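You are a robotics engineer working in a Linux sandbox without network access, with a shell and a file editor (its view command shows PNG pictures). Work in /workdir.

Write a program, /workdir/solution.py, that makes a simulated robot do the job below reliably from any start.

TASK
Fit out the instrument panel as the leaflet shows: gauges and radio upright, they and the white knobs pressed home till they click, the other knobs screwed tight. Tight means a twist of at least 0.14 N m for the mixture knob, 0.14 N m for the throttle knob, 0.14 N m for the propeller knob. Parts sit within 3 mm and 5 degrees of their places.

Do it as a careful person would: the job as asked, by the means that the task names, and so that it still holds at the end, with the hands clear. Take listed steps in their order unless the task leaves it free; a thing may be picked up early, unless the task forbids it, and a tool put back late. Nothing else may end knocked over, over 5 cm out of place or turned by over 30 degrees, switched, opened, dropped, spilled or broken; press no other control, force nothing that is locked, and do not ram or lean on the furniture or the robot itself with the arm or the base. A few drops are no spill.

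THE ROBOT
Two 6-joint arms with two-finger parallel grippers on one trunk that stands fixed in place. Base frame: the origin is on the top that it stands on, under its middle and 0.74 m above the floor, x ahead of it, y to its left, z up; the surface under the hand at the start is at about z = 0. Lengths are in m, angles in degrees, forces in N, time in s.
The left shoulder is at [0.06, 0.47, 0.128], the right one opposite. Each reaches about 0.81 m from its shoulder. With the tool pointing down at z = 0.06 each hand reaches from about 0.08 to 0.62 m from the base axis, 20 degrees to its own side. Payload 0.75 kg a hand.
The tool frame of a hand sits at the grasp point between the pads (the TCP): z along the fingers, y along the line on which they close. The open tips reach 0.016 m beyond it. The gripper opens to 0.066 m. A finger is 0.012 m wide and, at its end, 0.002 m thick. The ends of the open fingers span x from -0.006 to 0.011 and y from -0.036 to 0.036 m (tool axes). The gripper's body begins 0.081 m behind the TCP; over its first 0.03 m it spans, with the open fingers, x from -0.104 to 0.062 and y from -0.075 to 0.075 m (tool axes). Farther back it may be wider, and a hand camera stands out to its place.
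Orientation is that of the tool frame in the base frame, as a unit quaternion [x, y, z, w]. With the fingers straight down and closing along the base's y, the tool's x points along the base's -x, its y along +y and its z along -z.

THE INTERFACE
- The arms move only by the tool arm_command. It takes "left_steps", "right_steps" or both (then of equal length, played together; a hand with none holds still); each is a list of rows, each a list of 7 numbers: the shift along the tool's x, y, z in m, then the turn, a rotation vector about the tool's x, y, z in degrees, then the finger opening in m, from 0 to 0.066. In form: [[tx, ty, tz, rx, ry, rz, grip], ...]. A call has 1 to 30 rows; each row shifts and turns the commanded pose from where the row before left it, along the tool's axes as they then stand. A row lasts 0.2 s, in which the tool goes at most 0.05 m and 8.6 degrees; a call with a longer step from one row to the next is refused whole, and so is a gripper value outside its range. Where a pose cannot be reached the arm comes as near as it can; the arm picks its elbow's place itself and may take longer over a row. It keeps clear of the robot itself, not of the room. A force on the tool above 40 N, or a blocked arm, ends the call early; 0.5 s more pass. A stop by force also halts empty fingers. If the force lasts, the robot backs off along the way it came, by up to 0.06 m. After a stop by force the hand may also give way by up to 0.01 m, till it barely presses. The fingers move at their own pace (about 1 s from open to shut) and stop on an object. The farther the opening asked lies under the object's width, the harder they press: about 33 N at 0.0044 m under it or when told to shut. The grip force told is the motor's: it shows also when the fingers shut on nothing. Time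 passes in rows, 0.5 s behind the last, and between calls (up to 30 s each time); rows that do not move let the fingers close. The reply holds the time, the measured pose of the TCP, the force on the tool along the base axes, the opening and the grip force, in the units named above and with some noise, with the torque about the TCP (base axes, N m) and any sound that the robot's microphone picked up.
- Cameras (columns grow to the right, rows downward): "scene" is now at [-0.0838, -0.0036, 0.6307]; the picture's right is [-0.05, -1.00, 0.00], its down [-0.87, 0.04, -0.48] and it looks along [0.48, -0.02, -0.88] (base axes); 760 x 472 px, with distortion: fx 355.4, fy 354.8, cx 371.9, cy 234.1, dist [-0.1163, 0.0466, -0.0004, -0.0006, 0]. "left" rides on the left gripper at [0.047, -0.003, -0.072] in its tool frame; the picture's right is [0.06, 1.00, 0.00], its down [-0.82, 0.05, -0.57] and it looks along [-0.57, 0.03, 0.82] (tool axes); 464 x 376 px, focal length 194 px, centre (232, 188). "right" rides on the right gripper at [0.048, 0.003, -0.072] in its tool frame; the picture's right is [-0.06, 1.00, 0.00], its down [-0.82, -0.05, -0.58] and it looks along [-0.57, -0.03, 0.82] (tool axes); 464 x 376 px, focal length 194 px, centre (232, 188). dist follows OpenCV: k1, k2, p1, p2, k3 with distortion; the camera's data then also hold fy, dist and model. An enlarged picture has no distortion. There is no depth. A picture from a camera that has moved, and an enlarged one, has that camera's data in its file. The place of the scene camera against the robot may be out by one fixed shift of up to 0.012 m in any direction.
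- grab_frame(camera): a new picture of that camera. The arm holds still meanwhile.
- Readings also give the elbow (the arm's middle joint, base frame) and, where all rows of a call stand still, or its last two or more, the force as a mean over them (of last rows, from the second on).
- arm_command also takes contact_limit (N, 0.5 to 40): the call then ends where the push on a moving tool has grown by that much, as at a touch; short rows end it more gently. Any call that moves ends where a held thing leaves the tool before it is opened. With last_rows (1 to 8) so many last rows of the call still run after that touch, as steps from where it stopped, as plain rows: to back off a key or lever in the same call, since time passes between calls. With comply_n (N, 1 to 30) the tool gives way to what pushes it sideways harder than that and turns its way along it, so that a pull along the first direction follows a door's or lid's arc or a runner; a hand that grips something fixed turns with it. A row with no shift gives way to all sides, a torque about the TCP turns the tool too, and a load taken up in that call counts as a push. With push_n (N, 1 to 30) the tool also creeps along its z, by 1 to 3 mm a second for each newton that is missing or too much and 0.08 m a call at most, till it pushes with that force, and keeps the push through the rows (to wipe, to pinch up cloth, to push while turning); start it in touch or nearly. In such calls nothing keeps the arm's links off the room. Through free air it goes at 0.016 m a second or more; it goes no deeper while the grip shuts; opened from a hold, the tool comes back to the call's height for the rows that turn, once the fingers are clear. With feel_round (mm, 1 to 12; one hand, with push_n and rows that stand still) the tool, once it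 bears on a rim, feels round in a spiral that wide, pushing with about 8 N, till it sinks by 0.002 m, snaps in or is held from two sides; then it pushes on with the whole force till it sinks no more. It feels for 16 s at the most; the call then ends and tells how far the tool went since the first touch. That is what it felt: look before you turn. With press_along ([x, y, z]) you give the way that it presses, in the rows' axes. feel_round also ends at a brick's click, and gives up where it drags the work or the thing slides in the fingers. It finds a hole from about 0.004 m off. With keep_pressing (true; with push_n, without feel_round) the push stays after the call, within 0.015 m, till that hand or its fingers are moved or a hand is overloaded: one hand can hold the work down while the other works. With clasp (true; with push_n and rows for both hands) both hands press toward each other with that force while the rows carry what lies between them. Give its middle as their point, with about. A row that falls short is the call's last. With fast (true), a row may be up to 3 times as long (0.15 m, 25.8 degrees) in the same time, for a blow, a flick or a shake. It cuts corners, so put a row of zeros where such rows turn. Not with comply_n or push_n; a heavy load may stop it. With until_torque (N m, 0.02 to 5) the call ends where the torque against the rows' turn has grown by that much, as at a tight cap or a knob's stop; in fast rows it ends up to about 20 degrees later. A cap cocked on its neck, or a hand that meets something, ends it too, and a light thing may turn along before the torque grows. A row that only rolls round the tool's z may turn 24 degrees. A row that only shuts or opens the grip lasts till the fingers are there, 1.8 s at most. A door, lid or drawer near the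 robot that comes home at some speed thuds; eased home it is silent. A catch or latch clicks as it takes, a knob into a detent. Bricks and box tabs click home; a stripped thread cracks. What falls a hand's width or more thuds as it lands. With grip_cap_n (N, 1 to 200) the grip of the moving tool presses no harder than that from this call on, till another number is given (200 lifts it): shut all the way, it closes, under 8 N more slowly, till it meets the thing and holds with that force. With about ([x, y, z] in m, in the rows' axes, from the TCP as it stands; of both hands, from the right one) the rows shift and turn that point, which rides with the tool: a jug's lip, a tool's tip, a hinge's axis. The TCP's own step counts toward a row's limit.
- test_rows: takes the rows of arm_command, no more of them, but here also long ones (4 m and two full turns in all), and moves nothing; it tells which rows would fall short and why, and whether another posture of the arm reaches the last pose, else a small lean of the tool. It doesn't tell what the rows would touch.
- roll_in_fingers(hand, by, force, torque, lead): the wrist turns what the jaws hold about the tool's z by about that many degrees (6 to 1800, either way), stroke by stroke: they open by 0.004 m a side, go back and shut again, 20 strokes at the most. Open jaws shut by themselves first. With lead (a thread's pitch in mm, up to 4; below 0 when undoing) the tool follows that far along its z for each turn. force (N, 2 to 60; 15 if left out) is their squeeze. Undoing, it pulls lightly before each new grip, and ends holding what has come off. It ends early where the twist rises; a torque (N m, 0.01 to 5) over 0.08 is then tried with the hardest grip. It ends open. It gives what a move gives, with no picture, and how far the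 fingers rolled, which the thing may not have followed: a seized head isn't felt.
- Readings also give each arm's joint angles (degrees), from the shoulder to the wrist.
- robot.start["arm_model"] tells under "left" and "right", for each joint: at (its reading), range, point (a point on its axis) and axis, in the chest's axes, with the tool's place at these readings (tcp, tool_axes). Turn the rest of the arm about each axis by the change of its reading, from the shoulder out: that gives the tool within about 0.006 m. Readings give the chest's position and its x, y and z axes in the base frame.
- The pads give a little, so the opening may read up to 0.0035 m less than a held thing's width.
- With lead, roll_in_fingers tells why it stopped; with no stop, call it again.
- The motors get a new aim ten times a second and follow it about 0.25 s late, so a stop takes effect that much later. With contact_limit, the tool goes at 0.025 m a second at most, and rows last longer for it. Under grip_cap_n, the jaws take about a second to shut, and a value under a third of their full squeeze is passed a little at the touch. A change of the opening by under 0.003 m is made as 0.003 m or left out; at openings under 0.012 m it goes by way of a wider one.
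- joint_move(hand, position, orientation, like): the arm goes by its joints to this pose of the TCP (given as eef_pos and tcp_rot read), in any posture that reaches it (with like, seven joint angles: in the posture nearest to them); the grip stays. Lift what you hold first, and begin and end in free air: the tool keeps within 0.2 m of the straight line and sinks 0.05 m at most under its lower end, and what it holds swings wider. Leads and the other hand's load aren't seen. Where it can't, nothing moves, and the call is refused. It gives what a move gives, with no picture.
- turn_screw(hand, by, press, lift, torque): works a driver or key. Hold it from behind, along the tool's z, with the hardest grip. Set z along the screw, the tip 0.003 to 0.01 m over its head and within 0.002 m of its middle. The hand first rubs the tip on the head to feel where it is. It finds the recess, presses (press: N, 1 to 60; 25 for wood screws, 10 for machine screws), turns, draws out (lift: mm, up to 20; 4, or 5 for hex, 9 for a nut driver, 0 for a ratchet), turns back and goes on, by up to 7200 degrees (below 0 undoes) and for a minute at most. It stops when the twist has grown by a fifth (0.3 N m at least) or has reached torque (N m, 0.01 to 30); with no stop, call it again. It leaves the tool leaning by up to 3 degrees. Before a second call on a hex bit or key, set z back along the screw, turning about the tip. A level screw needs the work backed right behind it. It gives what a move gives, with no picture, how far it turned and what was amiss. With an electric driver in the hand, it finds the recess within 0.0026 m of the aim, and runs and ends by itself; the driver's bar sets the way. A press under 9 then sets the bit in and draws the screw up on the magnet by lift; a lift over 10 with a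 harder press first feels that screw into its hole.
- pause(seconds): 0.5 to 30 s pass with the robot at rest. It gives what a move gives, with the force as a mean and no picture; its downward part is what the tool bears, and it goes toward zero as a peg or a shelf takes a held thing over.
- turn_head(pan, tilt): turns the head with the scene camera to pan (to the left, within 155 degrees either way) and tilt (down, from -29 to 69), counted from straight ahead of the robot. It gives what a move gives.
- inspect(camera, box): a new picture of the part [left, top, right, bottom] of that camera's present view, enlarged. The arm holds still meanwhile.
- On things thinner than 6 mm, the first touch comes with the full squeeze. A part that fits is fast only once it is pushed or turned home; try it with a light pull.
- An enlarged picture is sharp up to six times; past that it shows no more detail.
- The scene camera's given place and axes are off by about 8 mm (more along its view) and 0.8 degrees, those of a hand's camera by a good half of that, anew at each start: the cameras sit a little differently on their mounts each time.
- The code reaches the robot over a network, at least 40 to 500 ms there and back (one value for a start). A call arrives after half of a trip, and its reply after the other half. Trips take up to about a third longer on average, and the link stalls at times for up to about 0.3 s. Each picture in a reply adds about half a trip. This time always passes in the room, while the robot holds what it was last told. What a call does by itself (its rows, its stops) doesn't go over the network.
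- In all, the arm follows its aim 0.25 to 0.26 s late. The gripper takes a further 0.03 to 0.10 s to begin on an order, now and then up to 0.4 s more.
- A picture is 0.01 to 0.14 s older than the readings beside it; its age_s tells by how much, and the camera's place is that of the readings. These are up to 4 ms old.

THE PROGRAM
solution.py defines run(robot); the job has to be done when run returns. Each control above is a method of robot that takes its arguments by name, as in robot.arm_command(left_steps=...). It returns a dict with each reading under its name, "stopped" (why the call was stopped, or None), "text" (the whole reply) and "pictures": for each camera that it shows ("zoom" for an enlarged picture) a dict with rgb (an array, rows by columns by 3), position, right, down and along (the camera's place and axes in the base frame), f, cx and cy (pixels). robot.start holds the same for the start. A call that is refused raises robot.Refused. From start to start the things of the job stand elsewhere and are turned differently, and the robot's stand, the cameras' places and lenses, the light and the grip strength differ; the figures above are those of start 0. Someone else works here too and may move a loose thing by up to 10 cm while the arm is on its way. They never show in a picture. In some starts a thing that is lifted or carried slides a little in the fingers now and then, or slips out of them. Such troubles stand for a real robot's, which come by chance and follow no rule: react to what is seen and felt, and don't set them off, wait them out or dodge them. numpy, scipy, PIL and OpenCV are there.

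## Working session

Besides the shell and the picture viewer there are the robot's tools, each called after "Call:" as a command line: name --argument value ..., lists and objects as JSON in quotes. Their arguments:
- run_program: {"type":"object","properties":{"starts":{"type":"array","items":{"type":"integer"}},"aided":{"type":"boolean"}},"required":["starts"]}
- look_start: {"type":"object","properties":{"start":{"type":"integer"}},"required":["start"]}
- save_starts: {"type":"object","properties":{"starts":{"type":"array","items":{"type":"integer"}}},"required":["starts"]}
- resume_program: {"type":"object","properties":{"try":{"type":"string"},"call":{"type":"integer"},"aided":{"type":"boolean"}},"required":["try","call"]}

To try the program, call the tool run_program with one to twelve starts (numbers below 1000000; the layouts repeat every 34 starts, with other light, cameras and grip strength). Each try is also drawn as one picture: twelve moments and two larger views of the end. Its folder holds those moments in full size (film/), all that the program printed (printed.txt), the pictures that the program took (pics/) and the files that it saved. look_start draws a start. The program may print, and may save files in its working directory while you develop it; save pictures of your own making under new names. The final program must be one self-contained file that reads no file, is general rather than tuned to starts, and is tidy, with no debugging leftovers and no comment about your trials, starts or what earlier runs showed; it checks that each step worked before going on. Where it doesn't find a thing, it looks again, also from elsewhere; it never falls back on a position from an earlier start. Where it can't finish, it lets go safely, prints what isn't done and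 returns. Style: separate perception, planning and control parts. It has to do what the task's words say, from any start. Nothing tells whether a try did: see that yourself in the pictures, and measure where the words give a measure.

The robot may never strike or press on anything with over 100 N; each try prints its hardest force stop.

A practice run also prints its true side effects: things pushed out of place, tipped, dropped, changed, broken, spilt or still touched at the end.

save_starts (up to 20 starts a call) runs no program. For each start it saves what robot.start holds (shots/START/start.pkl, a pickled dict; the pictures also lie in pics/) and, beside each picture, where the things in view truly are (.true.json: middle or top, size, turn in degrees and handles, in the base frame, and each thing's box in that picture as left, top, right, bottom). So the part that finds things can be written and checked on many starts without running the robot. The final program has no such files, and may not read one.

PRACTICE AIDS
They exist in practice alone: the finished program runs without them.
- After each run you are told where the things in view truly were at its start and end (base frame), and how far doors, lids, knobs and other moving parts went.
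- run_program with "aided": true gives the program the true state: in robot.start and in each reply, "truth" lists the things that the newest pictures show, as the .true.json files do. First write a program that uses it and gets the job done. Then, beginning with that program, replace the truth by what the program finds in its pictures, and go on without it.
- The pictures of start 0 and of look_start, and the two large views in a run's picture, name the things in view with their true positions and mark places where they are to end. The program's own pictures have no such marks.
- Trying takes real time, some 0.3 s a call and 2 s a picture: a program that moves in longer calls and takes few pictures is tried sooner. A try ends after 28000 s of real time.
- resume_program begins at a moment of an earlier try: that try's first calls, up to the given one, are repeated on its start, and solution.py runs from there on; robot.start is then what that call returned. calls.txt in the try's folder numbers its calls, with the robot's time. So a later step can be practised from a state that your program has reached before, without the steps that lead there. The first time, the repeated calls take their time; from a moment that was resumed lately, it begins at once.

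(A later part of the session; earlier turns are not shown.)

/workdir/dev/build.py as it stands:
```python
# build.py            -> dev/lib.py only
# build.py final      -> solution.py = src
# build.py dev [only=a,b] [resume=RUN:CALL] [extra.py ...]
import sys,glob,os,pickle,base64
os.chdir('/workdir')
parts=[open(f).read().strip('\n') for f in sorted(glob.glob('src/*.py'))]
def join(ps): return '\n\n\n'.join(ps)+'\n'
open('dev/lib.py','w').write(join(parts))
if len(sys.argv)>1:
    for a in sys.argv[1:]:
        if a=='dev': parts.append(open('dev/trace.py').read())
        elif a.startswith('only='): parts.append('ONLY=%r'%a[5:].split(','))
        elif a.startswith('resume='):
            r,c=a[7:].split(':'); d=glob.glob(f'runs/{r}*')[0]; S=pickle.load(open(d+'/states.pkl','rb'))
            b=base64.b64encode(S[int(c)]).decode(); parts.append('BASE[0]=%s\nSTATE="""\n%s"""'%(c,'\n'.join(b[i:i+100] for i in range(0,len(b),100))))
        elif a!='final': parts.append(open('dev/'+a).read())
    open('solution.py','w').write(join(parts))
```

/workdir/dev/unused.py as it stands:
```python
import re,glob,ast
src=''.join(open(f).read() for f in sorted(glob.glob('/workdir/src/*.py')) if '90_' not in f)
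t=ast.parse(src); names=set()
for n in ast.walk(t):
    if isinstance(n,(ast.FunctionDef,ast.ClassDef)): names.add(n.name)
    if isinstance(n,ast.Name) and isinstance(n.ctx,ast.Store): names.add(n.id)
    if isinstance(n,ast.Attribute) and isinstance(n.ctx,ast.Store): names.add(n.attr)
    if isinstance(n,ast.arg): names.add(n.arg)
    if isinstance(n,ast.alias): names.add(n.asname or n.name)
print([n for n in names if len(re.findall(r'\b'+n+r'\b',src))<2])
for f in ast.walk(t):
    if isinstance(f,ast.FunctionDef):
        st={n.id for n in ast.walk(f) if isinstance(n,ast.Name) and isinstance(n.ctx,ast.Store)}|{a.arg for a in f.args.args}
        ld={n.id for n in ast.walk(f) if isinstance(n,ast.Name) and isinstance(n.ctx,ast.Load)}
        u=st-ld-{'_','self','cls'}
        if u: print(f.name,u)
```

Call:
run_program --starts '[116,120,124,125,126,127,128,129,130,131,132,133]' --aided true

```text
start 116: the program ran to its end; ended at 825 s after 633 calls; force stops 5, the hardest at 40 N; side effects: none; picture: runs/035_start116/film.png
truly, at the start (base frame, m): airspeed gauge middle [0.224, 0.314, 0.017], turned -162.0 degrees; horizon gauge middle [0.134, 0.313, 0.023], turned 31.0 degrees; altitude gauge middle [0.577, 0.277, 0.02], turned 140.0 degrees; turn gauge middle [0.463, 0.098, 0.018], turned 96.0 degrees; heading gauge middle [0.1, 0.114, 0.021], turned 39.0 degrees; climb gauge middle [0.474, 0.392, 0.015], turned -132.0 degrees; radio module middle [0.086, -0.213, 0.016], turned -68.0 degrees; radio knob middle [0.246, -0.285, 0.007], turned 33.0 degrees; radio knob middle [0.129, -0.066, 0.007], turned -69.0 degrees; mixture knob middle [0.261, -0.176, 0.01], turned -140.0 degrees; throttle knob middle [0.165, -0.268,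 0.01], turned -101.0 degrees; propeller knob middle [0.186, -0.352, 0.01], turned -100.0 degrees; leaflet middle [0.633, -0.001, 0.133], turned -82.0 degrees
truly, at the end (base frame, m): airspeed gauge middle [0.366, 0.168, 0.047], turned -90.0 degrees; horizon gauge middle [0.366, 0.092, 0.041], turned -90.0 degrees; altitude gauge middle [0.366, 0.016, 0.044], turned -90.0 degrees; turn gauge middle [0.288, 0.168, 0.045], turned -90.0 degrees; heading gauge middle [0.288, 0.092, 0.042], turned -90.0 degrees; climb gauge middle [0.288, 0.016, 0.048], turned -90.0 degrees; radio module middle [0.212, 0.092, 0.049], turned -90.0 degrees; radio knob middle [0.212, 0.052, 0.07], turned -32.0 degrees; radio knob middle [0.212, 0.132, 0.07], turned 142.0 degrees; mixture knob middle [0.224, -0.072, 0.084], turned -79.0 degrees; throttle knob middle [0.364, -0.072, 0.084], turned -13.0 degrees; propeller knob middle [0.294, -0.072, 0.084], turned -10.0 degrees

start 120: the program ran to its end; ended at 913 s after 683 calls; force stops 3, the hardest at 46 N; side effects: none; picture: runs/035_start120/film.png
truly, at the start (base frame, m): airspeed gauge middle [0.407, 0.073, 0.017], turned 55.0 degrees; horizon gauge middle [0.266, 0.184, 0.023], turned 93.0 degrees; altitude gauge middle [0.315, 0.076, 0.02], turned -26.0 degrees; turn gauge middle [0.43, 0.196, 0.018], turned 157.0 degrees; heading gauge middle [0.17, 0.071, 0.021], turned -7.0 degrees; climb gauge middle [0.325, 0.281, 0.015], turned 99.0 degrees; radio module middle [0.069, -0.153, 0.016], turned 89.0 degrees; radio knob middle [0.488, -0.299, 0.007], turned -82.0 degrees; radio knob middle [0.338, -0.56, 0.007], turned -28.0 degrees; mixture knob middle [0.224, -0.472, 0.01], turned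 72.0 degrees; throttle knob middle [0.106, -0.268, 0.01], turned 176.0 degrees; propeller knob middle [0.372, -0.462, 0.01], turned 16.0 degrees; leaflet middle [0.647, -0.209, 0.133], turned -88.0 degrees
truly, at the end (base frame, m): airspeed gauge middle [0.366, -0.032, 0.047], turned -90.0 degrees; horizon gauge middle [0.366, -0.108, 0.041], turned -90.0 degrees; altitude gauge middle [0.366, -0.184, 0.044], turned -90.0 degrees; turn gauge middle [0.288, -0.032, 0.045], turned -90.0 degrees; heading gauge middle [0.288, -0.108, 0.042], turned -90.0 degrees; climb gauge middle [0.288, -0.184, 0.048], turned -90.0 degrees; radio module middle [0.212, -0.108, 0.049], turned -90.0 degrees; radio knob middle [0.212, -0.148, 0.07], turned 6.0 degrees; radio knob middle [0.212, -0.068, 0.07], turned 151.0 degrees; mixture knob middle [0.224, -0.272, 0.084], turned -171.0 degrees; throttle knob middle [0.364, -0.272, 0.084], turned -94.0 degrees; propeller knob middle [0.294, -0.272, 0.084], turned 133.0 degrees

start 124: the program ran to its end; ended at 1010 s after 654 calls; force stops 0; side effects: none; picture: runs/035_start124/film.png
truly, at the start (base frame, m): airspeed gauge middle [0.483, 0.09, 0.017], turned -152.0 degrees; horizon gauge middle [0.24, 0.411, 0.023], turned 48.0 degrees; altitude gauge middle [0.144, 0.341, 0.02], turned -167.0 degrees; turn gauge middle [0.374, 0.609, 0.018], turned -171.0 degrees; heading gauge middle [0.213, 0.564, 0.021], turned 42.0 degrees; climb gauge middle [0.338, 0.485, 0.015], turned -20.0 degrees; radio module middle [0.199, -0.248, 0.016], turned -76.0 degrees; radio knob middle [0.477, -0.171, 0.007], turned 140.0 degrees; radio knob middle [0.438, 0.004, 0.007], turned 23.0 degrees; mixture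 knob middle [0.09, -0.064, 0.01], turned -109.0 degrees; throttle knob middle [0.236, -0.064, 0.01], turned -20.0 degrees; propeller knob middle [0.083, 0.044, 0.01], turned -31.0 degrees; leaflet middle [0.648, 0.224, 0.133], turned -92.0 degrees
truly, at the end (base frame, m): airspeed gauge middle [0.366, 0.268, 0.047], turned -90.0 degrees; horizon gauge middle [0.366, 0.192, 0.041], turned -90.0 degrees; altitude gauge middle [0.366, 0.116, 0.044], turned -91.0 degrees; turn gauge middle [0.288, 0.268, 0.045], turned -90.0 degrees; heading gauge middle [0.288, 0.192, 0.042], turned -90.0 degrees; climb gauge middle [0.288, 0.116, 0.048], turned -90.0 degrees; radio module middle [0.212, 0.192, 0.049], turned -90.0 degrees; radio knob middle [0.212, 0.232, 0.07], turned 78.0 degrees; radio knob middle [0.212, 0.152, 0.07], turned -128.0 degrees; mixture knob middle [0.224, 0.028, 0.084], turned 40.0 degrees; throttle knob middle [0.364, 0.028, 0.084], turned 92.0 degrees; propeller knob middle [0.294, 0.028, 0.084], turned 118.0 degrees

start 125: the program ran to its end; ended at 1324 s after 751 calls; force stops 5, the hardest at 40 N; side effects: none; picture: runs/035_start125/film.png
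truly, at the start (base frame, m): airspeed gauge middle [0.297, 0.383, 0.017], turned 96.0 degrees; horizon gauge middle [0.118, 0.229, 0.023], turned 107.0 degrees; altitude gauge middle [0.225, 0.435, 0.02], turned 0.0 degrees; turn gauge middle [0.427, 0.419, 0.018], turned -179.0 degrees; heading gauge middle [0.021, 0.311, 0.021], turned -117.0 degrees; climb gauge middle [0.477, 0.099, 0.015], turned -160.0 degrees; radio module middle [0.455, -0.108, 0.016], turned 62.0 degrees; radio knob middle [0.108, -0.119, 0.007], turned -4.0 degrees; radio knob middle [0.315, -0.163, 0.007], turned 1.0 degrees; mixture knob middle [0.421, -0.395, 0.01], turned -55.0 degrees; throttle knob middle [0.23, -0.3, 0.01], turned 60.0 degrees; propeller knob middle [0.312, -0.233, 0.01], turned -136.0 degrees; leaflet middle [0.627, 0.068, 0.133], turned -90.0 degrees
truly, at the end (base frame, m): airspeed gauge middle [0.366, 0.168, 0.047], turned -90.0 degrees; horizon gauge middle [0.366, 0.092, 0.041], turned -90.0 degrees; altitude gauge middle [0.366, 0.016, 0.044], turned -90.0 degrees; turn gauge middle [0.288, 0.168, 0.045], turned -90.0 degrees; heading gauge middle [0.288, 0.092, 0.042], turned -90.0 degrees; climb gauge middle [0.288, 0.016, 0.048], turned -90.0 degrees; radio module middle [0.212, 0.092, 0.049], turned -90.0 degrees; radio knob middle [0.212, 0.132, 0.07], turned 177.0 degrees; radio knob middle [0.212, 0.052, 0.07], turned 112.0 degrees; mixture knob middle [0.224, -0.072, 0.084], turned 66.0 degrees; throttle knob middle [0.364, -0.072, 0.084], turned 150.0 degrees; propeller knob middle [0.294, -0.072, 0.084], turned -45.0 degrees
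98 Trouble: the horizon gauge is not where the hand expects it
199 Trouble: the left arm was stopped on its way
218 Trouble: the left hand has run into something

start 126: the program ran to its end; ended at 933 s after 614 calls; force stops 1, the hardest at 40 N; side effects: none; picture: runs/035_start126/film.png
truly, at the start (base frame, m): airspeed gauge middle [0.325, 0.44, 0.017], turned -94.0 degrees; horizon gauge middle [0.459, 0.22, 0.023], turned -168.0 degrees; altitude gauge middle [0.504, 0.467, 0.02], turned -106.0 degrees; turn gauge middle [0.534, 0.317, 0.018], turned -107.0 degrees; heading gauge middle [0.332, 0.317, 0.021], turned 9.0 degrees; climb gauge middle [0.057, 0.171, 0.015], turned 95.0 degrees; radio module middle [0.236, -0.279, 0.016], turned -24.0 degrees; radio knob middle [0.268, -0.199, 0.007], turned 146.0 degrees; radio knob middle [0.073, -0.172, 0.007], turned 156.0 degrees; mixture knob middle [0.316, -0.198, 0.01], turned -9.0 degrees; throttle knob middle [0.097, -0.127, 0.01], turned 10.0 degrees; propeller knob middle [0.307, -0.421, 0.01], turned -32.0 degrees; leaflet middle [0.609, -0.026, 0.133], turned -91.0 degrees
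truly, at the end (base frame, m): airspeed gauge middle [0.366, 0.168, 0.047], turned -90.0 degrees; horizon gauge middle [0.366, 0.092, 0.041], turned -90.0 degrees; altitude gauge middle [0.366, 0.016, 0.044], turned -90.0 degrees; turn gauge middle [0.288, 0.168, 0.045], turned -90.0 degrees; heading gauge middle [0.288, 0.092, 0.042], turned -90.0 degrees; climb gauge middle [0.288, 0.016, 0.048], turned -90.0 degrees; radio module middle [0.212, 0.092, 0.049], turned -90.0 degrees; radio knob middle [0.212, 0.052, 0.07], turned 75.0 degrees; radio knob middle [0.212, 0.132, 0.07], turned 99.0 degrees; mixture knob middle [0.224, -0.072, 0.084], turned 79.0 degrees; throttle knob middle [0.364, -0.072, 0.084], turned 72.0 degrees; propeller knob middle [0.294, -0.072, 0.084], turned 117.0 degrees
200 Trouble: the climb gauge is not where the hand expects it

start 127: the program ran to its end; ended at 1182 s after 731 calls; force stops 5, the hardest at 40 N; side effects: none; picture: runs/035_start127/film.png
truly, at the start (base frame, m): airspeed gauge middle [0.465, -0.082, 0.017], turned 1.0 degrees; horizon gauge middle [0.114, 0.147, 0.023], turned 39.0 degrees; altitude gauge middle [0.413, 0.378, 0.02], turned 139.0 degrees; turn gauge middle [0.228, 0.345, 0.018], turned 91.0 degrees; heading gauge middle [0.048, 0.263, 0.021], turned -62.0 degrees; climb gauge middle [0.244, 0.194, 0.015], turned -23.0 degrees; radio module middle [0.199, -0.319, 0.016], turned 34.0 degrees; radio knob middle [0.419, -0.271, 0.007], turned -67.0 degrees; radio knob middle [0.085, -0.306, 0.007], turned -108.0 degrees; mixture knob middle [0.337, -0.277, 0.01], turned -116.0 degrees; throttle knob middle [0.262, -0.498, 0.01], turned -12.0 degrees; propeller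 knob middle [0.098, -0.042, 0.01], turned 72.0 degrees; leaflet middle [0.639, 0.042, 0.133], turned -92.0 degrees
truly, at the end (base frame, m): airspeed gauge middle [0.366, 0.068, 0.047], turned -90.0 degrees; horizon gauge middle [0.366, -0.008, 0.041], turned -90.0 degrees; altitude gauge middle [0.366, -0.084, 0.044], turned -90.0 degrees; turn gauge middle [0.288, 0.068, 0.045], turned -90.0 degrees; heading gauge middle [0.288, -0.008, 0.042], turned -90.0 degrees; climb gauge middle [0.288, -0.084, 0.048], turned -90.0 degrees; radio module middle [0.212, -0.008, 0.049], turned -90.0 degrees; radio knob middle [0.212, -0.048, 0.07], turned -10.0 degrees; radio knob middle [0.212, 0.032, 0.07], turned -17.0 degrees; mixture knob middle [0.224, -0.172, 0.084], turned -64.0 degrees; throttle knob middle [0.364, -0.172, 0.084], turned 109.0 degrees; propeller knob middle [0.294, -0.172, 0.084], turned 103.0 degrees

start 128: the program ran to its end; ended at 1438 s after 820 calls; force stops 7, the hardest at 41 N; side effects: none; picture: runs/035_start128/film.png
truly, at the start (base frame, m): airspeed gauge middle [0.148, 0.195, 0.017], turned -28.0 degrees; horizon gauge middle [0.57, 0.268, 0.023], turned -22.0 degrees; altitude gauge middle [0.422, 0.175, 0.02], turned -178.0 degrees; turn gauge middle [0.266, 0.214, 0.018], turned 143.0 degrees; heading gauge middle [0.111, 0.295, 0.021], turned -36.0 degrees; climb gauge middle [0.262, 0.329, 0.015], turned -55.0 degrees; radio module middle [0.33, -0.49, 0.016], turned 50.0 degrees; radio knob middle [0.341, -0.277, 0.007], turned 27.0 degrees; radio knob middle [0.462, -0.028, 0.007], turned 28.0 degrees; mixture knob middle [0.48, -0.293, 0.01], turned 120.0 degrees; throttle knob middle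 [0.553, -0.313, 0.01], turned -105.0 degrees; propeller knob middle [0.126, -0.276, 0.01], turned -28.0 degrees; leaflet middle [0.641, -0.052, 0.133], turned -93.0 degrees
truly, at the end (base frame, m): airspeed gauge middle [0.366, 0.068, 0.047], turned -90.0 degrees; horizon gauge middle [0.366, -0.008, 0.041], turned -90.0 degrees; altitude gauge middle [0.366, -0.084, 0.044], turned -90.0 degrees; turn gauge middle [0.288, 0.068, 0.045], turned -90.0 degrees; heading gauge middle [0.288, -0.008, 0.042], turned -90.0 degrees; climb gauge middle [0.288, -0.084, 0.048], turned -90.0 degrees; radio module middle [0.212, -0.008, 0.049], turned -90.0 degrees; radio knob middle [0.212, 0.032, 0.07], turned -95.0 degrees; radio knob middle [0.212, -0.048, 0.07], turned 28.0 degrees; mixture knob middle [0.224, -0.172, 0.084], turned -150.0 degrees; throttle knob middle [0.364, -0.172, 0.084], turned 103.0 degrees; propeller knob middle [0.294, -0.172, 0.084], turned 36.0 degrees
46 Trouble: the airspeed gauge is not where the hand expects it
64 Trouble: the left arm was stopped on its way

start 129: the program ran to its end; ended at 1030 s after 757 calls; force stops 5, the hardest at 40 N; side effects: none; picture: runs/035_start129/film.png
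truly, at the start (base frame, m): airspeed gauge middle [0.217, 0.14, 0.017], turned 15.0 degrees; horizon gauge middle [0.316, 0.144, 0.023], turned -48.0 degrees; altitude gauge middle [0.443, 0.179, 0.02], turned 6.0 degrees; turn gauge middle [0.387, 0.051, 0.018], turned 21.0 degrees; heading gauge middle [0.133, 0.298, 0.021], turned -7.0 degrees; climb gauge middle [0.108, 0.06, 0.015], turned -75.0 degrees; radio module middle [0.128, -0.185, 0.016], turned -63.0 degrees; radio knob middle [0.321, -0.453, 0.007], turned -72.0 degrees; radio knob middle [0.455, -0.453, 0.007], turned -60.0 degrees; mixture knob middle [0.193, -0.538, 0.01], turned -125.0 degrees; throttle knob middle [0.048, -0.337, 0.01], turned 149.0 degrees; propeller knob middle [0.341, -0.376, 0.01], turned -179.0 degrees
truly, at the end (base frame, m): airspeed gauge middle [0.366, -0.032, 0.047], turned -90.0 degrees; horizon gauge middle [0.366, -0.108, 0.041], turned -90.0 degrees; altitude gauge middle [0.366, -0.184, 0.044], turned -90.0 degrees; turn gauge middle [0.288, -0.032, 0.045], turned -90.0 degrees; heading gauge middle [0.288, -0.108, 0.042], turned -90.0 degrees; climb gauge middle [0.288, -0.184, 0.048], turned -90.0 degrees; radio module middle [0.212, -0.108, 0.049], turned -90.0 degrees; radio knob middle [0.212, -0.148, 0.07], turned 77.0 degrees; radio knob middle [0.212, -0.068, 0.07], turned 71.0 degrees; mixture knob middle [0.224, -0.272, 0.084], turned 54.0 degrees; throttle knob middle [0.364, -0.272, 0.084], turned 105.0 degrees; propeller knob middle [0.294, -0.272, 0.084], turned -149.0 degrees
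499 Trouble: the fingers do not get round the mixture knob

start 130: the program ran to its end; ended at 1155 s after 679 calls; force stops 2, the hardest at 40 N; side effects: none; picture: runs/035_start130/film.png
truly, at the start (base frame, m): airspeed gauge middle [0.353, 0.502, 0.017], turned 40.0 degrees; horizon gauge middle [0.263, 0.299, 0.023], turned -82.0 degrees; altitude gauge middle [0.312, 0.39, 0.02], turned -129.0 degrees; turn gauge middle [0.459, 0.271, 0.018], turned 106.0 degrees; heading gauge middle [0.084, 0.131, 0.021], turned -176.0 degrees; climb gauge middle [0.445, 0.498, 0.015], turned -162.0 degrees; radio module middle [0.404, -0.218, 0.016], turned -6.0 degrees; radio knob middle [0.234, -0.26, 0.007], turned 93.0 degrees; radio knob middle [0.471, -0.047, 0.007], turned -165.0 degrees; mixture knob middle [0.169, -0.172, 0.01], turned -135.0 degrees; throttle knob middle [0.187, -0.263, 0.01], turned -118.0 degrees; propeller knob middle [0.269, -0.306, 0.01], turned -46.0 degrees; leaflet middle [0.637, 0.007, 0.133], turned -83.0 degrees
truly, at the end (base frame, m): airspeed gauge middle [0.366, 0.168, 0.047], turned -90.0 degrees; horizon gauge middle [0.366, 0.092, 0.041], turned -90.0 degrees; altitude gauge middle [0.366, 0.016, 0.044], turned -90.0 degrees; turn gauge middle [0.288, 0.168, 0.045], turned -90.0 degrees; heading gauge middle [0.288, 0.092, 0.042], turned -90.0 degrees; climb gauge middle [0.288, 0.016, 0.048], turned -90.0 degrees; radio module middle [0.212, 0.092, 0.049], turned -90.0 degrees; radio knob middle [0.212, 0.132, 0.07], turned 97.0 degrees; radio knob middle [0.212, 0.052, 0.07], turned -45.0 degrees; mixture knob middle [0.224, -0.072, 0.084], turned -73.0 degrees; throttle knob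 middle [0.364, -0.072, 0.084], turned -29.0 degrees; propeller knob middle [0.294, -0.072, 0.084], turned 73.0 degrees

start 131: the program ran to its end; ended at 1164 s after 842 calls; force stops 3, the hardest at 40 N; side effects: none; picture: runs/035_start131/film.png
truly, at the start (base frame, m): airspeed gauge middle [0.16, 0.2, 0.017], turned -30.0 degrees; horizon gauge middle [0.332, 0.239, 0.023], turned 111.0 degrees; altitude gauge middle [0.121, 0.306, 0.02], turned -128.0 degrees; turn gauge middle [0.389, 0.394, 0.018], turned -49.0 degrees; heading gauge middle [0.276, 0.329, 0.021], turned -161.0 degrees; climb gauge middle [0.432, 0.117, 0.015], turned 174.0 degrees; radio module middle [0.325, -0.327, 0.016], turned 104.0 degrees; radio knob middle [0.009, -0.177, 0.007], turned 7.0 degrees; radio knob middle [0.24, -0.299, 0.007], turned -26.0 degrees; mixture knob middle [0.403, -0.219, 0.01], turned 180.0 degrees; throttle knob middle [0.091, -0.325, 0.01], turned -170.0 degrees; propeller knob middle [0.188, -0.335, 0.01], turned 21.0 degrees; leaflet middle [0.58, -0.075, 0.133], turned -89.0 degrees
truly, at the end (base frame, m): airspeed gauge middle [0.316, 0.118, 0.047], turned -90.0 degrees; horizon gauge middle [0.316, 0.042, 0.041], turned -90.0 degrees; altitude gauge middle [0.316, -0.034, 0.044], turned -90.0 degrees; turn gauge middle [0.238, 0.118, 0.045], turned -90.0 degrees; heading gauge middle [0.238, 0.042, 0.042], turned -90.0 degrees; climb gauge middle [0.238, -0.034, 0.048], turned -90.0 degrees; radio module middle [0.162, 0.042, 0.049], turned -90.0 degrees; radio knob middle [0.162, 0.082, 0.07], turned 178.0 degrees; radio knob middle [0.162, 0.002, 0.07], turned 124.0 degrees; mixture knob middle [0.174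, -0.122, 0.084], turned -65.0 degrees; throttle knob middle [0.314, -0.122, 0.084], turned -18.0 degrees; propeller knob middle [0.244, -0.122, 0.084], turned 112.0 degrees
187 Trouble: the altitude gauge has swung in the fingers
486 Trouble: the left arm has no free way
513 Trouble: the left arm has no free way

start 132: the program ran to its end; ended at 1384 s after 823 calls; force stops 8, the hardest at 40 N; side effects: none; picture: runs/035_start132/film.png
truly, at the start (base frame, m): airspeed gauge middle [0.439, 0.191, 0.017], turned 80.0 degrees; horizon gauge middle [0.237, 0.438, 0.023], turned -148.0 degrees; altitude gauge middle [0.346, 0.215, 0.02], turned 24.0 degrees; turn gauge middle [0.067, 0.24, 0.018], turned 98.0 degrees; heading gauge middle [0.185, 0.2, 0.021], turned 149.0 degrees; climb gauge middle [0.466, 0.091, 0.015], turned -170.0 degrees; radio module middle [0.32, -0.358, 0.016], turned -63.0 degrees; radio knob middle [0.056, -0.089, 0.007], turned -150.0 degrees; radio knob middle [0.461, -0.115, 0.007], turned -92.0 degrees; mixture knob middle [0.191, -0.383, 0.01], turned -138.0 degrees; throttle knob middle [0.494, -0.397, 0.01], turned -125.0 degrees; propeller knob middle [0.196, -0.263, 0.01], turned 83.0 degrees; leaflet middle [0.636, 0.076, 0.133], turned -92.0 degrees
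truly, at the end (base frame, m): airspeed gauge middle [0.366, 0.068, 0.047], turned -90.0 degrees; horizon gauge middle [0.366, -0.008, 0.041], turned -90.0 degrees; altitude gauge middle [0.366, -0.084, 0.044], turned -90.0 degrees; turn gauge middle [0.288, 0.068, 0.045], turned -90.0 degrees; heading gauge middle [0.288, -0.008, 0.042], turned -90.0 degrees; climb gauge middle [0.288, -0.084, 0.048], turned -90.0 degrees; radio module middle [0.212, -0.008, 0.049], turned -90.0 degrees; radio knob middle [0.212, 0.032, 0.07], turned -92.0 degrees; radio knob middle [0.212, -0.048, 0.07], turned -123.0 degrees; mixture knob middle [0.224, -0.172, 0.084], turned -26.0 degrees; throttle knob middle [0.364, -0.172, 0.084], turned 11.0 degrees; propeller knob middle [0.294, -0.172, 0.084], turned -38.0 degrees
52 Trouble: the airspeed gauge is not where the hand expects it
378 Trouble: the fingers do not hold the radio
414 Trouble: the right arm was stopped on its way
481 Trouble: the radio has swung in the fingers

start 133: the program ran to its end; ended at 975 s after 650 calls; force stops 4, the hardest at 40 N; side effects: none; picture: runs/035_start133/film.png
truly, at the start (base frame, m): airspeed gauge middle [0.353, 0.101, 0.017], turned -114.0 degrees; horizon gauge middle [0.232, 0.087, 0.023], turned 94.0 degrees; altitude gauge middle [0.148, 0.153, 0.02], turned 98.0 degrees; turn gauge middle [0.425, 0.274, 0.018], turned -20.0 degrees; heading gauge middle [0.271, 0.184, 0.021], turned 82.0 degrees; climb gauge middle [0.113, 0.073, 0.015], turned 8.0 degrees; radio module middle [0.38, -0.555, 0.016], turned -14.0 degrees; radio knob middle [0.095, -0.223, 0.007], turned 113.0 degrees; radio knob middle [0.164, -0.364, 0.007], turned -1.0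 degrees; mixture knob middle [0.418, -0.374, 0.01], turned -9.0 degrees; throttle knob middle [0.125, -0.092, 0.01], turned -20.0 degrees; propeller knob middle [0.166, -0.546, 0.01], turned -108.0 degrees; leaflet middle [0.587, -0.198, 0.133], turned -87.0 degrees
truly, at the end (base frame, m): airspeed gauge middle [0.366, -0.032, 0.047], turned -90.0 degrees; horizon gauge middle [0.366, -0.108, 0.041], turned -90.0 degrees; altitude gauge middle [0.366, -0.184, 0.044], turned -90.0 degrees; turn gauge middle [0.288, -0.032, 0.045], turned -90.0 degrees; heading gauge middle [0.288, -0.108, 0.042], turned -90.0 degrees; climb gauge middle [0.288, -0.184, 0.048], turned -90.0 degrees; radio module middle [0.212, -0.108, 0.049], turned -90.0 degrees; radio knob middle [0.212, -0.068, 0.07], turned 174.0 degrees; radio knob middle [0.212, -0.148, 0.07], turned -61.0 degrees; mixture knob middle [0.224, -0.272, 0.084], turned 50.0 degrees; throttle knob middle [0.364, -0.272, 0.084], turned 103.0 degrees; propeller knob middle [0.294, -0.272, 0.084], turned 44.0 degrees
```

```bash
cd /workdir/dev; cp -r ../src src_035; python3 build.py final; awk 'length>120{print FILENAME": "FNR": "length}' ../solution.py | head; python3 unused.py; wc ../solution.py ../src/*; python3 -m pyflakes ../solution.py 2>&1 | head; grep -n -i -E "truth|aided|start [0-9]|trial|debug|open\(|pickle" ../solution.py | head -20
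```

```text
[]
border {'sight', 'frame'}
righted {'frame'}
spins {'frame'}
features_in {'sight', 'frame'}
grasps {'frame'}
  2377  12848 129402 ../solution.py
    15     81    522 ../src/00_head.py
    87    303   2572 ../src/10_geometry.py
   305   1857  15478 ../src/20_sight.py
   410   2627  20652 ../src/30_things.py
   164   1252   9720 ../src/35_finding.py
    70    473   3751 ../src/40_kinematics.py
    58    344   3035 ../src/45_calibration.py
   295   1932  15243 ../src/50_planning.py
   197   1066  10073 ../src/60_arm.py
    30    121   1187 ../src/65_head.py
   133    775   7385 ../src/70_scout.py
   338   1575  15549 ../src/75_carry.py
    67    239   2481 ../src/80_job.py
   182    203  21728 ../src/90_sheet.py
  4728  25696 258778 total
python3.13: No module named pyflakes
```

```bash
cd /workdir/src; cat 00_head* 75_carry.py
```

```text
"""Fit out the instrument panel: six gauges, the radio, two white knobs and three screw knobs.

Perception finds the panel and the parts with the scene camera and measures them with the hand cameras.
Planning picks an arm, a grasp and a free path. Control moves the soft arms and seats each part.
"""
import base64
import contextlib
import itertools
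import math
from dataclasses import dataclass, replace

import cv2
import numpy as np
from scipy.optimize import least_squares
from scipy.spatial.transform import Rotation
class Handling:
    """What one hand does with one part."""

    def __init__(self, part, arm, scout, planner):
        self.part, self.arm, self.scout, self.planner, self.bench = part, arm, scout, planner, scout.bench
        arm.heard.clear()

    def measure(self, frames, reach, spread):
        """The part's pose near one of some frames, from an enlarged picture."""
        fit = self.part.best_fit(self.arm.look(self.part.corners(frames[0], 0.004 + reach)), frames, reach, spread)
        if not self.part.is_shown_by(fit):
            raise Trouble(f"the {self.part.name} is not where the hand expects it")
        return fit.frame

    def check_seat(self):
        """See that the part sits in its place; gives the panel's pose as this hand has it."""
        part, panel = self.part, self.scout.panel_seen_by(self.arm)
        part.frame, part.fast = None, self.has_clicked()
        seen = self.measure([panel @ part.home], 0.005, part.seat_doubt)
        part.frame = self.bench.panel.frame @ inverse(panel) @ seen
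        if not self.bench.seats(part):
            raise Trouble(f"the {part.name} does not sit in its place")
        return panel

    def has_clicked(self):
        """Whether the part is fast, going by the last sound from it; a part that has snapped in may pop out again."""
        sounds = [sound for sound in self.arm.heard if any(word in sound for word in ("snap", "click", "pop"))]
        return "pop" not in sounds[-1] if sounds else self.part.fast

    def press_till_click(self, forces):
        here = self.arm.q.copy()
        for force in forces:
            if not self.has_clicked():
                self.arm.press(here, force)
        self.arm.relax()


class Pressing(Handling):
    """Pressing a seated part home with the shut fingertips of the hand that stands best for it."""

    def __init__(self, part, scout, planner):
        arm, self.touch = planner.presser(part)
        super().__init__(part, arm, scout, planner)

    def run(self):
        arm, panel = self.arm, self.bench.panel.frame
        self.planner.avoid(arm, self.touch)
        arm.grip = 0.0
        self.scout.bring(arm, arm.calibration.lifted(self.touch, 0.03))
        touch = self.scout.panel_seen_by(arm) @ inverse(panel) @ self.touch
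        proud = max(0.0, (self.part.frame - panel @ self.part.home)[2, 3])
        arm.glide(shift(z=proud + 0.008) @ touch)
        arm.settle(shift(z=proud + 0.007) @ touch, point=(0, 0, Hand.TIP))
        arm.glide(shift(z=-0.003) @ touch, 0.004)
        self.press_till_click((17, 25, 33, 41, 48))
        arm.rise(0.05)
        arm.set_grip(0.04)
        arm.reset_aim()
        self.check_seat()
        if not self.part.fast:
            raise Trouble(f"the {self.part.name} does not click home")


class Carry(Handling):
    """One leg with one part, from taking hold of it to letting go."""

    # Sideways offsets at which a part is offered again when it does not go in.
    OFFSETS = [(0, 0), (0, 0), (0.001, 0), (-0.001, 0), (0, 0.001), (0, -0.001)]

    def __init__(self, part, leg, scout, planner):
        super().__init__(part, leg.arm, scout, planner)
        self.leg, self.grasp = leg, leg.grasp
        self.held = None  # The part's pose in the tool's frame.
        self.on_panel = self.bench.seats(part)
        self.attempt = 0

    def run(self):
        where = self.leg.start
        try:
            if self.on_panel:
                return self.tighten(self.return_to_knob())
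            self.pick_up()
            where = self.leg.end
            if not self.leg.ends_home:
                self.put_down(self.leg.end)
            elif isinstance(self.part, ScrewKnob):
                self.tighten(self.offer(self.thread_catches))
            else:
                self.offer(self.snaps_in)
                self.let_go()
                self.check_seat()
        except Exception:
            self.planner.avoid(self.arm, where @ self.grasp.frame)
            with contextlib.suppress(Trouble):
                self.give_up()
            if self.part.frame is None and not self.on_panel:
                self.part.lost_at = self.arm.tool[:3, 3]
            raise

    def pick_up(self):
        arm, part, grasp = self.arm, self.part, self.grasp
        self.hover(self.leg.start)
        self.spot(self.leg.start, 0.006, 0.004, 3)
        arm.glide(arm.calibration.lifted(part.frame @ grasp.frame, 0.022))
        self.spot(part.frame, 0.003, 0.0015, 1)
        goal = part.frame @ grasp.frame
        if not arm.glide(goal, 0.01) or all(arm.settle(goal, 0.0008, 3, (0, 0, Hand.TIP)) > 0.004 for _ in range(2)):
            raise Trouble(f"the fingers do not get round the {part.name}")
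        self.held, part.frame, part.fast = inverse(arm.tool) @ part.frame, None, False
        arm.set_grip(0)
        self.regauge()
        arm.rise(Planner.LIFT)
        self.regauge()

    def hover(self, frame):
        self.arm.grip = self.grasp.opening
        self.scout.bring(self.arm, self.arm.calibration.lifted(frame @ self.grasp.frame, Planner.LIFT))

    def spot(self, frame, reach, metres, degrees):
        """Measure the part where it lies, and see that the leg still suits it."""
        part = self.part
        try:
            part.frame = self.measure(part.lookalikes(frame), reach, part.doubt(frame, metres, degrees))
        except Trouble:
            part.decoys.append(frame)
            part.frame = None
            raise
        if gap(part.frame, frame)[1] > 45 or self.bench.seats(part):
            raise Trouble(f"the {part.name} lies otherwise than it seemed")

    def check_grip(self):
        if not -min(0.0052, self.grasp.width / 2) < self.arm.opening - self.grasp.width < 0.004:
            self.held = None
            raise Trouble(f"the fingers do not hold the {self.part.name}")

    def regauge(self):
        """Measure how the part sits in the fingers now; it may have slid, or swung about their closing line."""
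        self.check_grip()
        pads = shift(z=Hand.TIP - 0.005)
        swings = [pads @ turn(Y, angle) @ inverse(pads) for angle in (0, 7, -7, 15, -15, 25, -25)]
        frame = self.measure([self.arm.tool @ swing @ self.held for swing in swings], 0.005, self.part.loose_doubt)
        self.held = inverse(self.arm.tool) @ frame

    def tool_for(self, frame, above=0.0):
        """The tool's pose that has the held part at that height over a frame."""
        goal = shift(z=above) @ frame @ inverse(self.held)
        if self.arm.kinematics.ease(self.arm.calibration.joints(goal)) < -4:
            raise Trouble(f"the {self.part.name} has turned too far in the fingers")
        return goal

    def carry_over(self, frame, above):
        solids = self.bench.obstacles(self.part) + [Bench.CLUTTER]
        self.arm.travel(self.arm.calibration.lifted(self.tool_for(frame), above), solids, self.part.corners(self.held))
        self.regauge()

    def let_go(self):
        arm = self.arm
        self.part.frame, self.held = arm.tool @ self.held, None
        arm.set_grip(self.grasp.opening, grip_cap_n=200)
        arm.glide(arm.calibration.lifted(arm.tool @ shift(z=-0.05), 0.01))
        arm.reset_aim()

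    def put_down(self, place):
        self.carry_over(place, 0.05)
        self.arm.glide(self.tool_for(place, 0.008))
        self.regauge()
        self.arm.glide(self.tool_for(place, -0.002), 0.004)
        self.arm.relax()
        self.let_go()
        self.part.frame = place

    def offer(self, goes_on):
        """Offer the part at its place until a test says that it is on; gives its home."""
        self.carry_over(self.leg.end, self.part.entry + 0.02)
        self.arm.heard.clear()
        for self.attempt, offset in enumerate(self.OFFSETS):
            home = self.line_up(offset)
            if goes_on(home):
                self.on_panel = True
                return home
            self.arm.relax()
            self.arm.rise(max(0.0, (home - self.arm.tool @ self.held)[2, 3] + self.part.entry + 0.012))
            self.regauge()
        raise Trouble(f"the {self.part.name} does not go on")

    def line_up(self, offset):
        """Hold the part just over its hole or shaft; gives its home as seen from here."""
        arm, part = self.arm, self.part
        on_panel = inverse(self.bench.panel.frame) @ self.leg.end
        lead_in = self.dipped(-0.002) @ shift(z=0.003) if isinstance(part, Radio) else np.eye(4)
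        if lean_of(self.grasp.frame @ self.held) > part.MOST_PIVOT:
            raise Trouble(f"the {part.name} has swung in the fingers")
        arm.glide(self.tool_for(self.leg.end @ lead_in, part.entry + 0.005), 0.008)
        for _ in range(3):
            home = self.scout.panel_seen_by(arm, part.solids(arm.tool @ self.held)) @ shift(*offset) @ on_panel
            arm.settle(self.tool_for(home @ lead_in, part.entry + 0.004), 0.0005, 6, self.foot)
            self.regauge()
            miss = placed(arm.tool, self.foot) - placed(home @ lead_in, -part.height * Z)
            if np.linalg.norm(miss[:2]) < 0.0007:
                break
        return home

    def dipped(self, slide):
        """The radio's pose against its home with one end lower, and slid by so much toward that end.

        The end away from the shoulder goes first, since the arm levels it on the way down.
        """
        outward = (self.leg.end[:3, 3] - self.arm.kinematics.shoulder) @ self.leg.end[:3, 0]
        end = math.copysign(1, outward) * (-1 if self.attempt % 3 == 2 else 1)
        foot = shift(z=-self.part.height)
        return shift(x=end * slide) @ foot @ turn(Y, 3.5 * end) @ inverse(foot)

    @property
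    def foot(self):
        """The middle of the held part's underside, in the tool's frame."""
        return placed(self.held, -self.part.height * Z)

    def lies_below(self, height, home):
        """Whether the held part is in line with its home and less than so high. In touch it is not always seen well."""
        self.check_grip()
        with contextlib.suppress(Trouble):
            self.regauge()
        frame = self.arm.tool @ self.held
        off = (frame - home)[:3, 3]
        return off[2] < height and np.linalg.norm(off[:2]) < self.part.MOST_ASIDE and lean_of(frame) < 6

    def snaps_in(self, home):
        """Lower the part into its hole or onto its shaft, and press it."""
        if not (self.slides_in(home) if isinstance(self.part, Radio) else self.drops_in(home)):
            return False
        # A knob is all but home by now, and a glide is too coarse for what is left.
        if not self.has_clicked() and not isinstance(self.part, Knob):
            self.arm.glide(self.tool_for(home, -0.001), 0.006)
        self.press_till_click((10, 17, 24))
        return self.has_clicked() or self.lies_below(self.part.most_proud, home)

    def slides_in(self, home):
        """Put the radio's lower end into the slot and slide it up to the slot's end, so that the other end fits."""
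        for slide in (-0.002, 0.0025):
            self.arm.nudge(self.tool_for(home @ self.dipped(slide), self.part.entry - 0.002), self.foot)
        return self.sinks(home)

    def drops_in(self, home):
        """Lower the part, and feel round if it lands on the rim."""
        if self.sinks(home):
            return True
        if lean_of(self.arm.tool @ self.held) > 6:
            return False
        self.arm.feel_round()
        return self.sinks(home)

    def sinks(self, home):
        """Whether the part follows the hand down past the rim, stage by stage."""
        for aim, least in self.part.ENTRY_STAGES:
            if (self.arm.tool @ self.held - home)[2, 3] > self.part.entry - least - 0.002:
                self.arm.nudge(self.tool_for(home, self.part.entry - aim), self.foot)
            if not self.lies_below(self.part.entry - least, home):
                return False
        return True

    def thread_catches(self, home):
        """Press the knob on, turn it and try it with a light pull."""
        arm = self.arm
        arm.nudge(self.tool_for(home, ScrewKnob.THREAD - 0.005), self.foot)
        arm.twist(160, until_torque=0.15)
        arm.glide(shift(z=0.009) @ arm.tool, 0.003)
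        return self.lies_below(ScrewKnob.THREAD + 0.004, home)

    def return_to_knob(self):
        """Put the open fingers round a knob that sits on its thread; gives its home."""
        self.hover(self.leg.end)
        home = self.check_seat() @ inverse(self.bench.panel.frame) @ self.leg.end
        if not self.arm.glide(home @ self.grasp.frame, 0.01):
            raise Trouble(f"the fingers do not get round the {self.part.name}")
        return home

    def tighten(self, home):
        """Run the knob down stroke by stroke with a light grip, and end with a slow, firm twist against its stop."""
        arm = self.arm
        arm.relax()
        for count in range(14):
            self.regrip(home, -160, 15)
            if not self.stroke(160, until_torque=0.12) or count >= ScrewKnob.STROKES:
                self.regrip(home, min(arm.twist_angle, 120), 200)
                if not self.stroke(arm.twist_angle + 28, 1.0, until_torque=ScrewKnob.TORQUE):
                    self.part.fast = True
                    self.let_go()
                    self.check_seat()
                    return
        raise Trouble(f"the {self.part.name} does not get tight")

    def stroke(self, *twist, **limit):
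        """Twist the held knob. False where its stop ends the twist."""
        finished = self.arm.twist(*twist, **limit)
        self.check_grip()
        if not finished and "torque" not in self.arm.stopped:
            raise Trouble(f"the hand was stopped while it turned the {self.part.name}")
        return finished

    def regrip(self, home, angle, squeeze):
        """Open the fingers, roll them to an angle, centre them on the knob and shut them again."""
        arm = self.arm
        arm.set_grip(self.grasp.width + 0.011)
        arm.twist(angle)
        goal = swung(arm.tool, -Z)
        goal[:3, 3] = placed(home, self.grasp.frame[:3, 3])
        arm.settle(goal, 0.0012, 3)
        arm.set_grip(0, grip_cap_n=squeeze)
        self.held = inverse(arm.tool) @ home
        self.check_grip()

    def give_up(self):
        """After trouble: stand what is carried on the table, and take the hand clear."""
        arm = self.arm
        arm.relax()
        if self.held is not None and not self.on_panel and arm.opening > 0.6 * self.grasp.width:
            return self.put_aside()
        if arm.opening > 0.003:
            arm.set_grip(max(arm.opening, self.grasp.opening), grip_cap_n=200)
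        arm.rise(max(0.0, (0.16 if self.on_panel else 0.12) - arm.tool[2, 3]))
        arm.set_grip(self.grasp.opening, grip_cap_n=200)
        arm.reset_aim()
        if self.on_panel:
            self.check_seat()

    def put_aside(self):
        """Set the part down at the nearest free place, or else where it came from."""
        arm, part = self.arm, self.part
        arm.rise(max(0.0, 0.1 - part.corners(arm.tool @ self.held)[:, 2].min()))
        arm.reset_aim()
        place = self.planner.place_for(part, arm, replace(self.grasp, frame=inverse(self.held)), arm.tool @ self.held)
        goal = self.leg.start @ self.grasp.frame if place is None else place @ inverse(self.held)
        with contextlib.suppress(Trouble):
            arm.travel(arm.calibration.lifted(goal, 0.05), self.bench.obstacles(part), part.corners(self.held))
            arm.glide(shift(z=-0.002) @ goal, 0.008)
            arm.relax()
        self.let_go()
        part.frame = None
```

```bash
cd /workdir/dev; cp ../solution.py final_b.py
```

```text
(no output)
```

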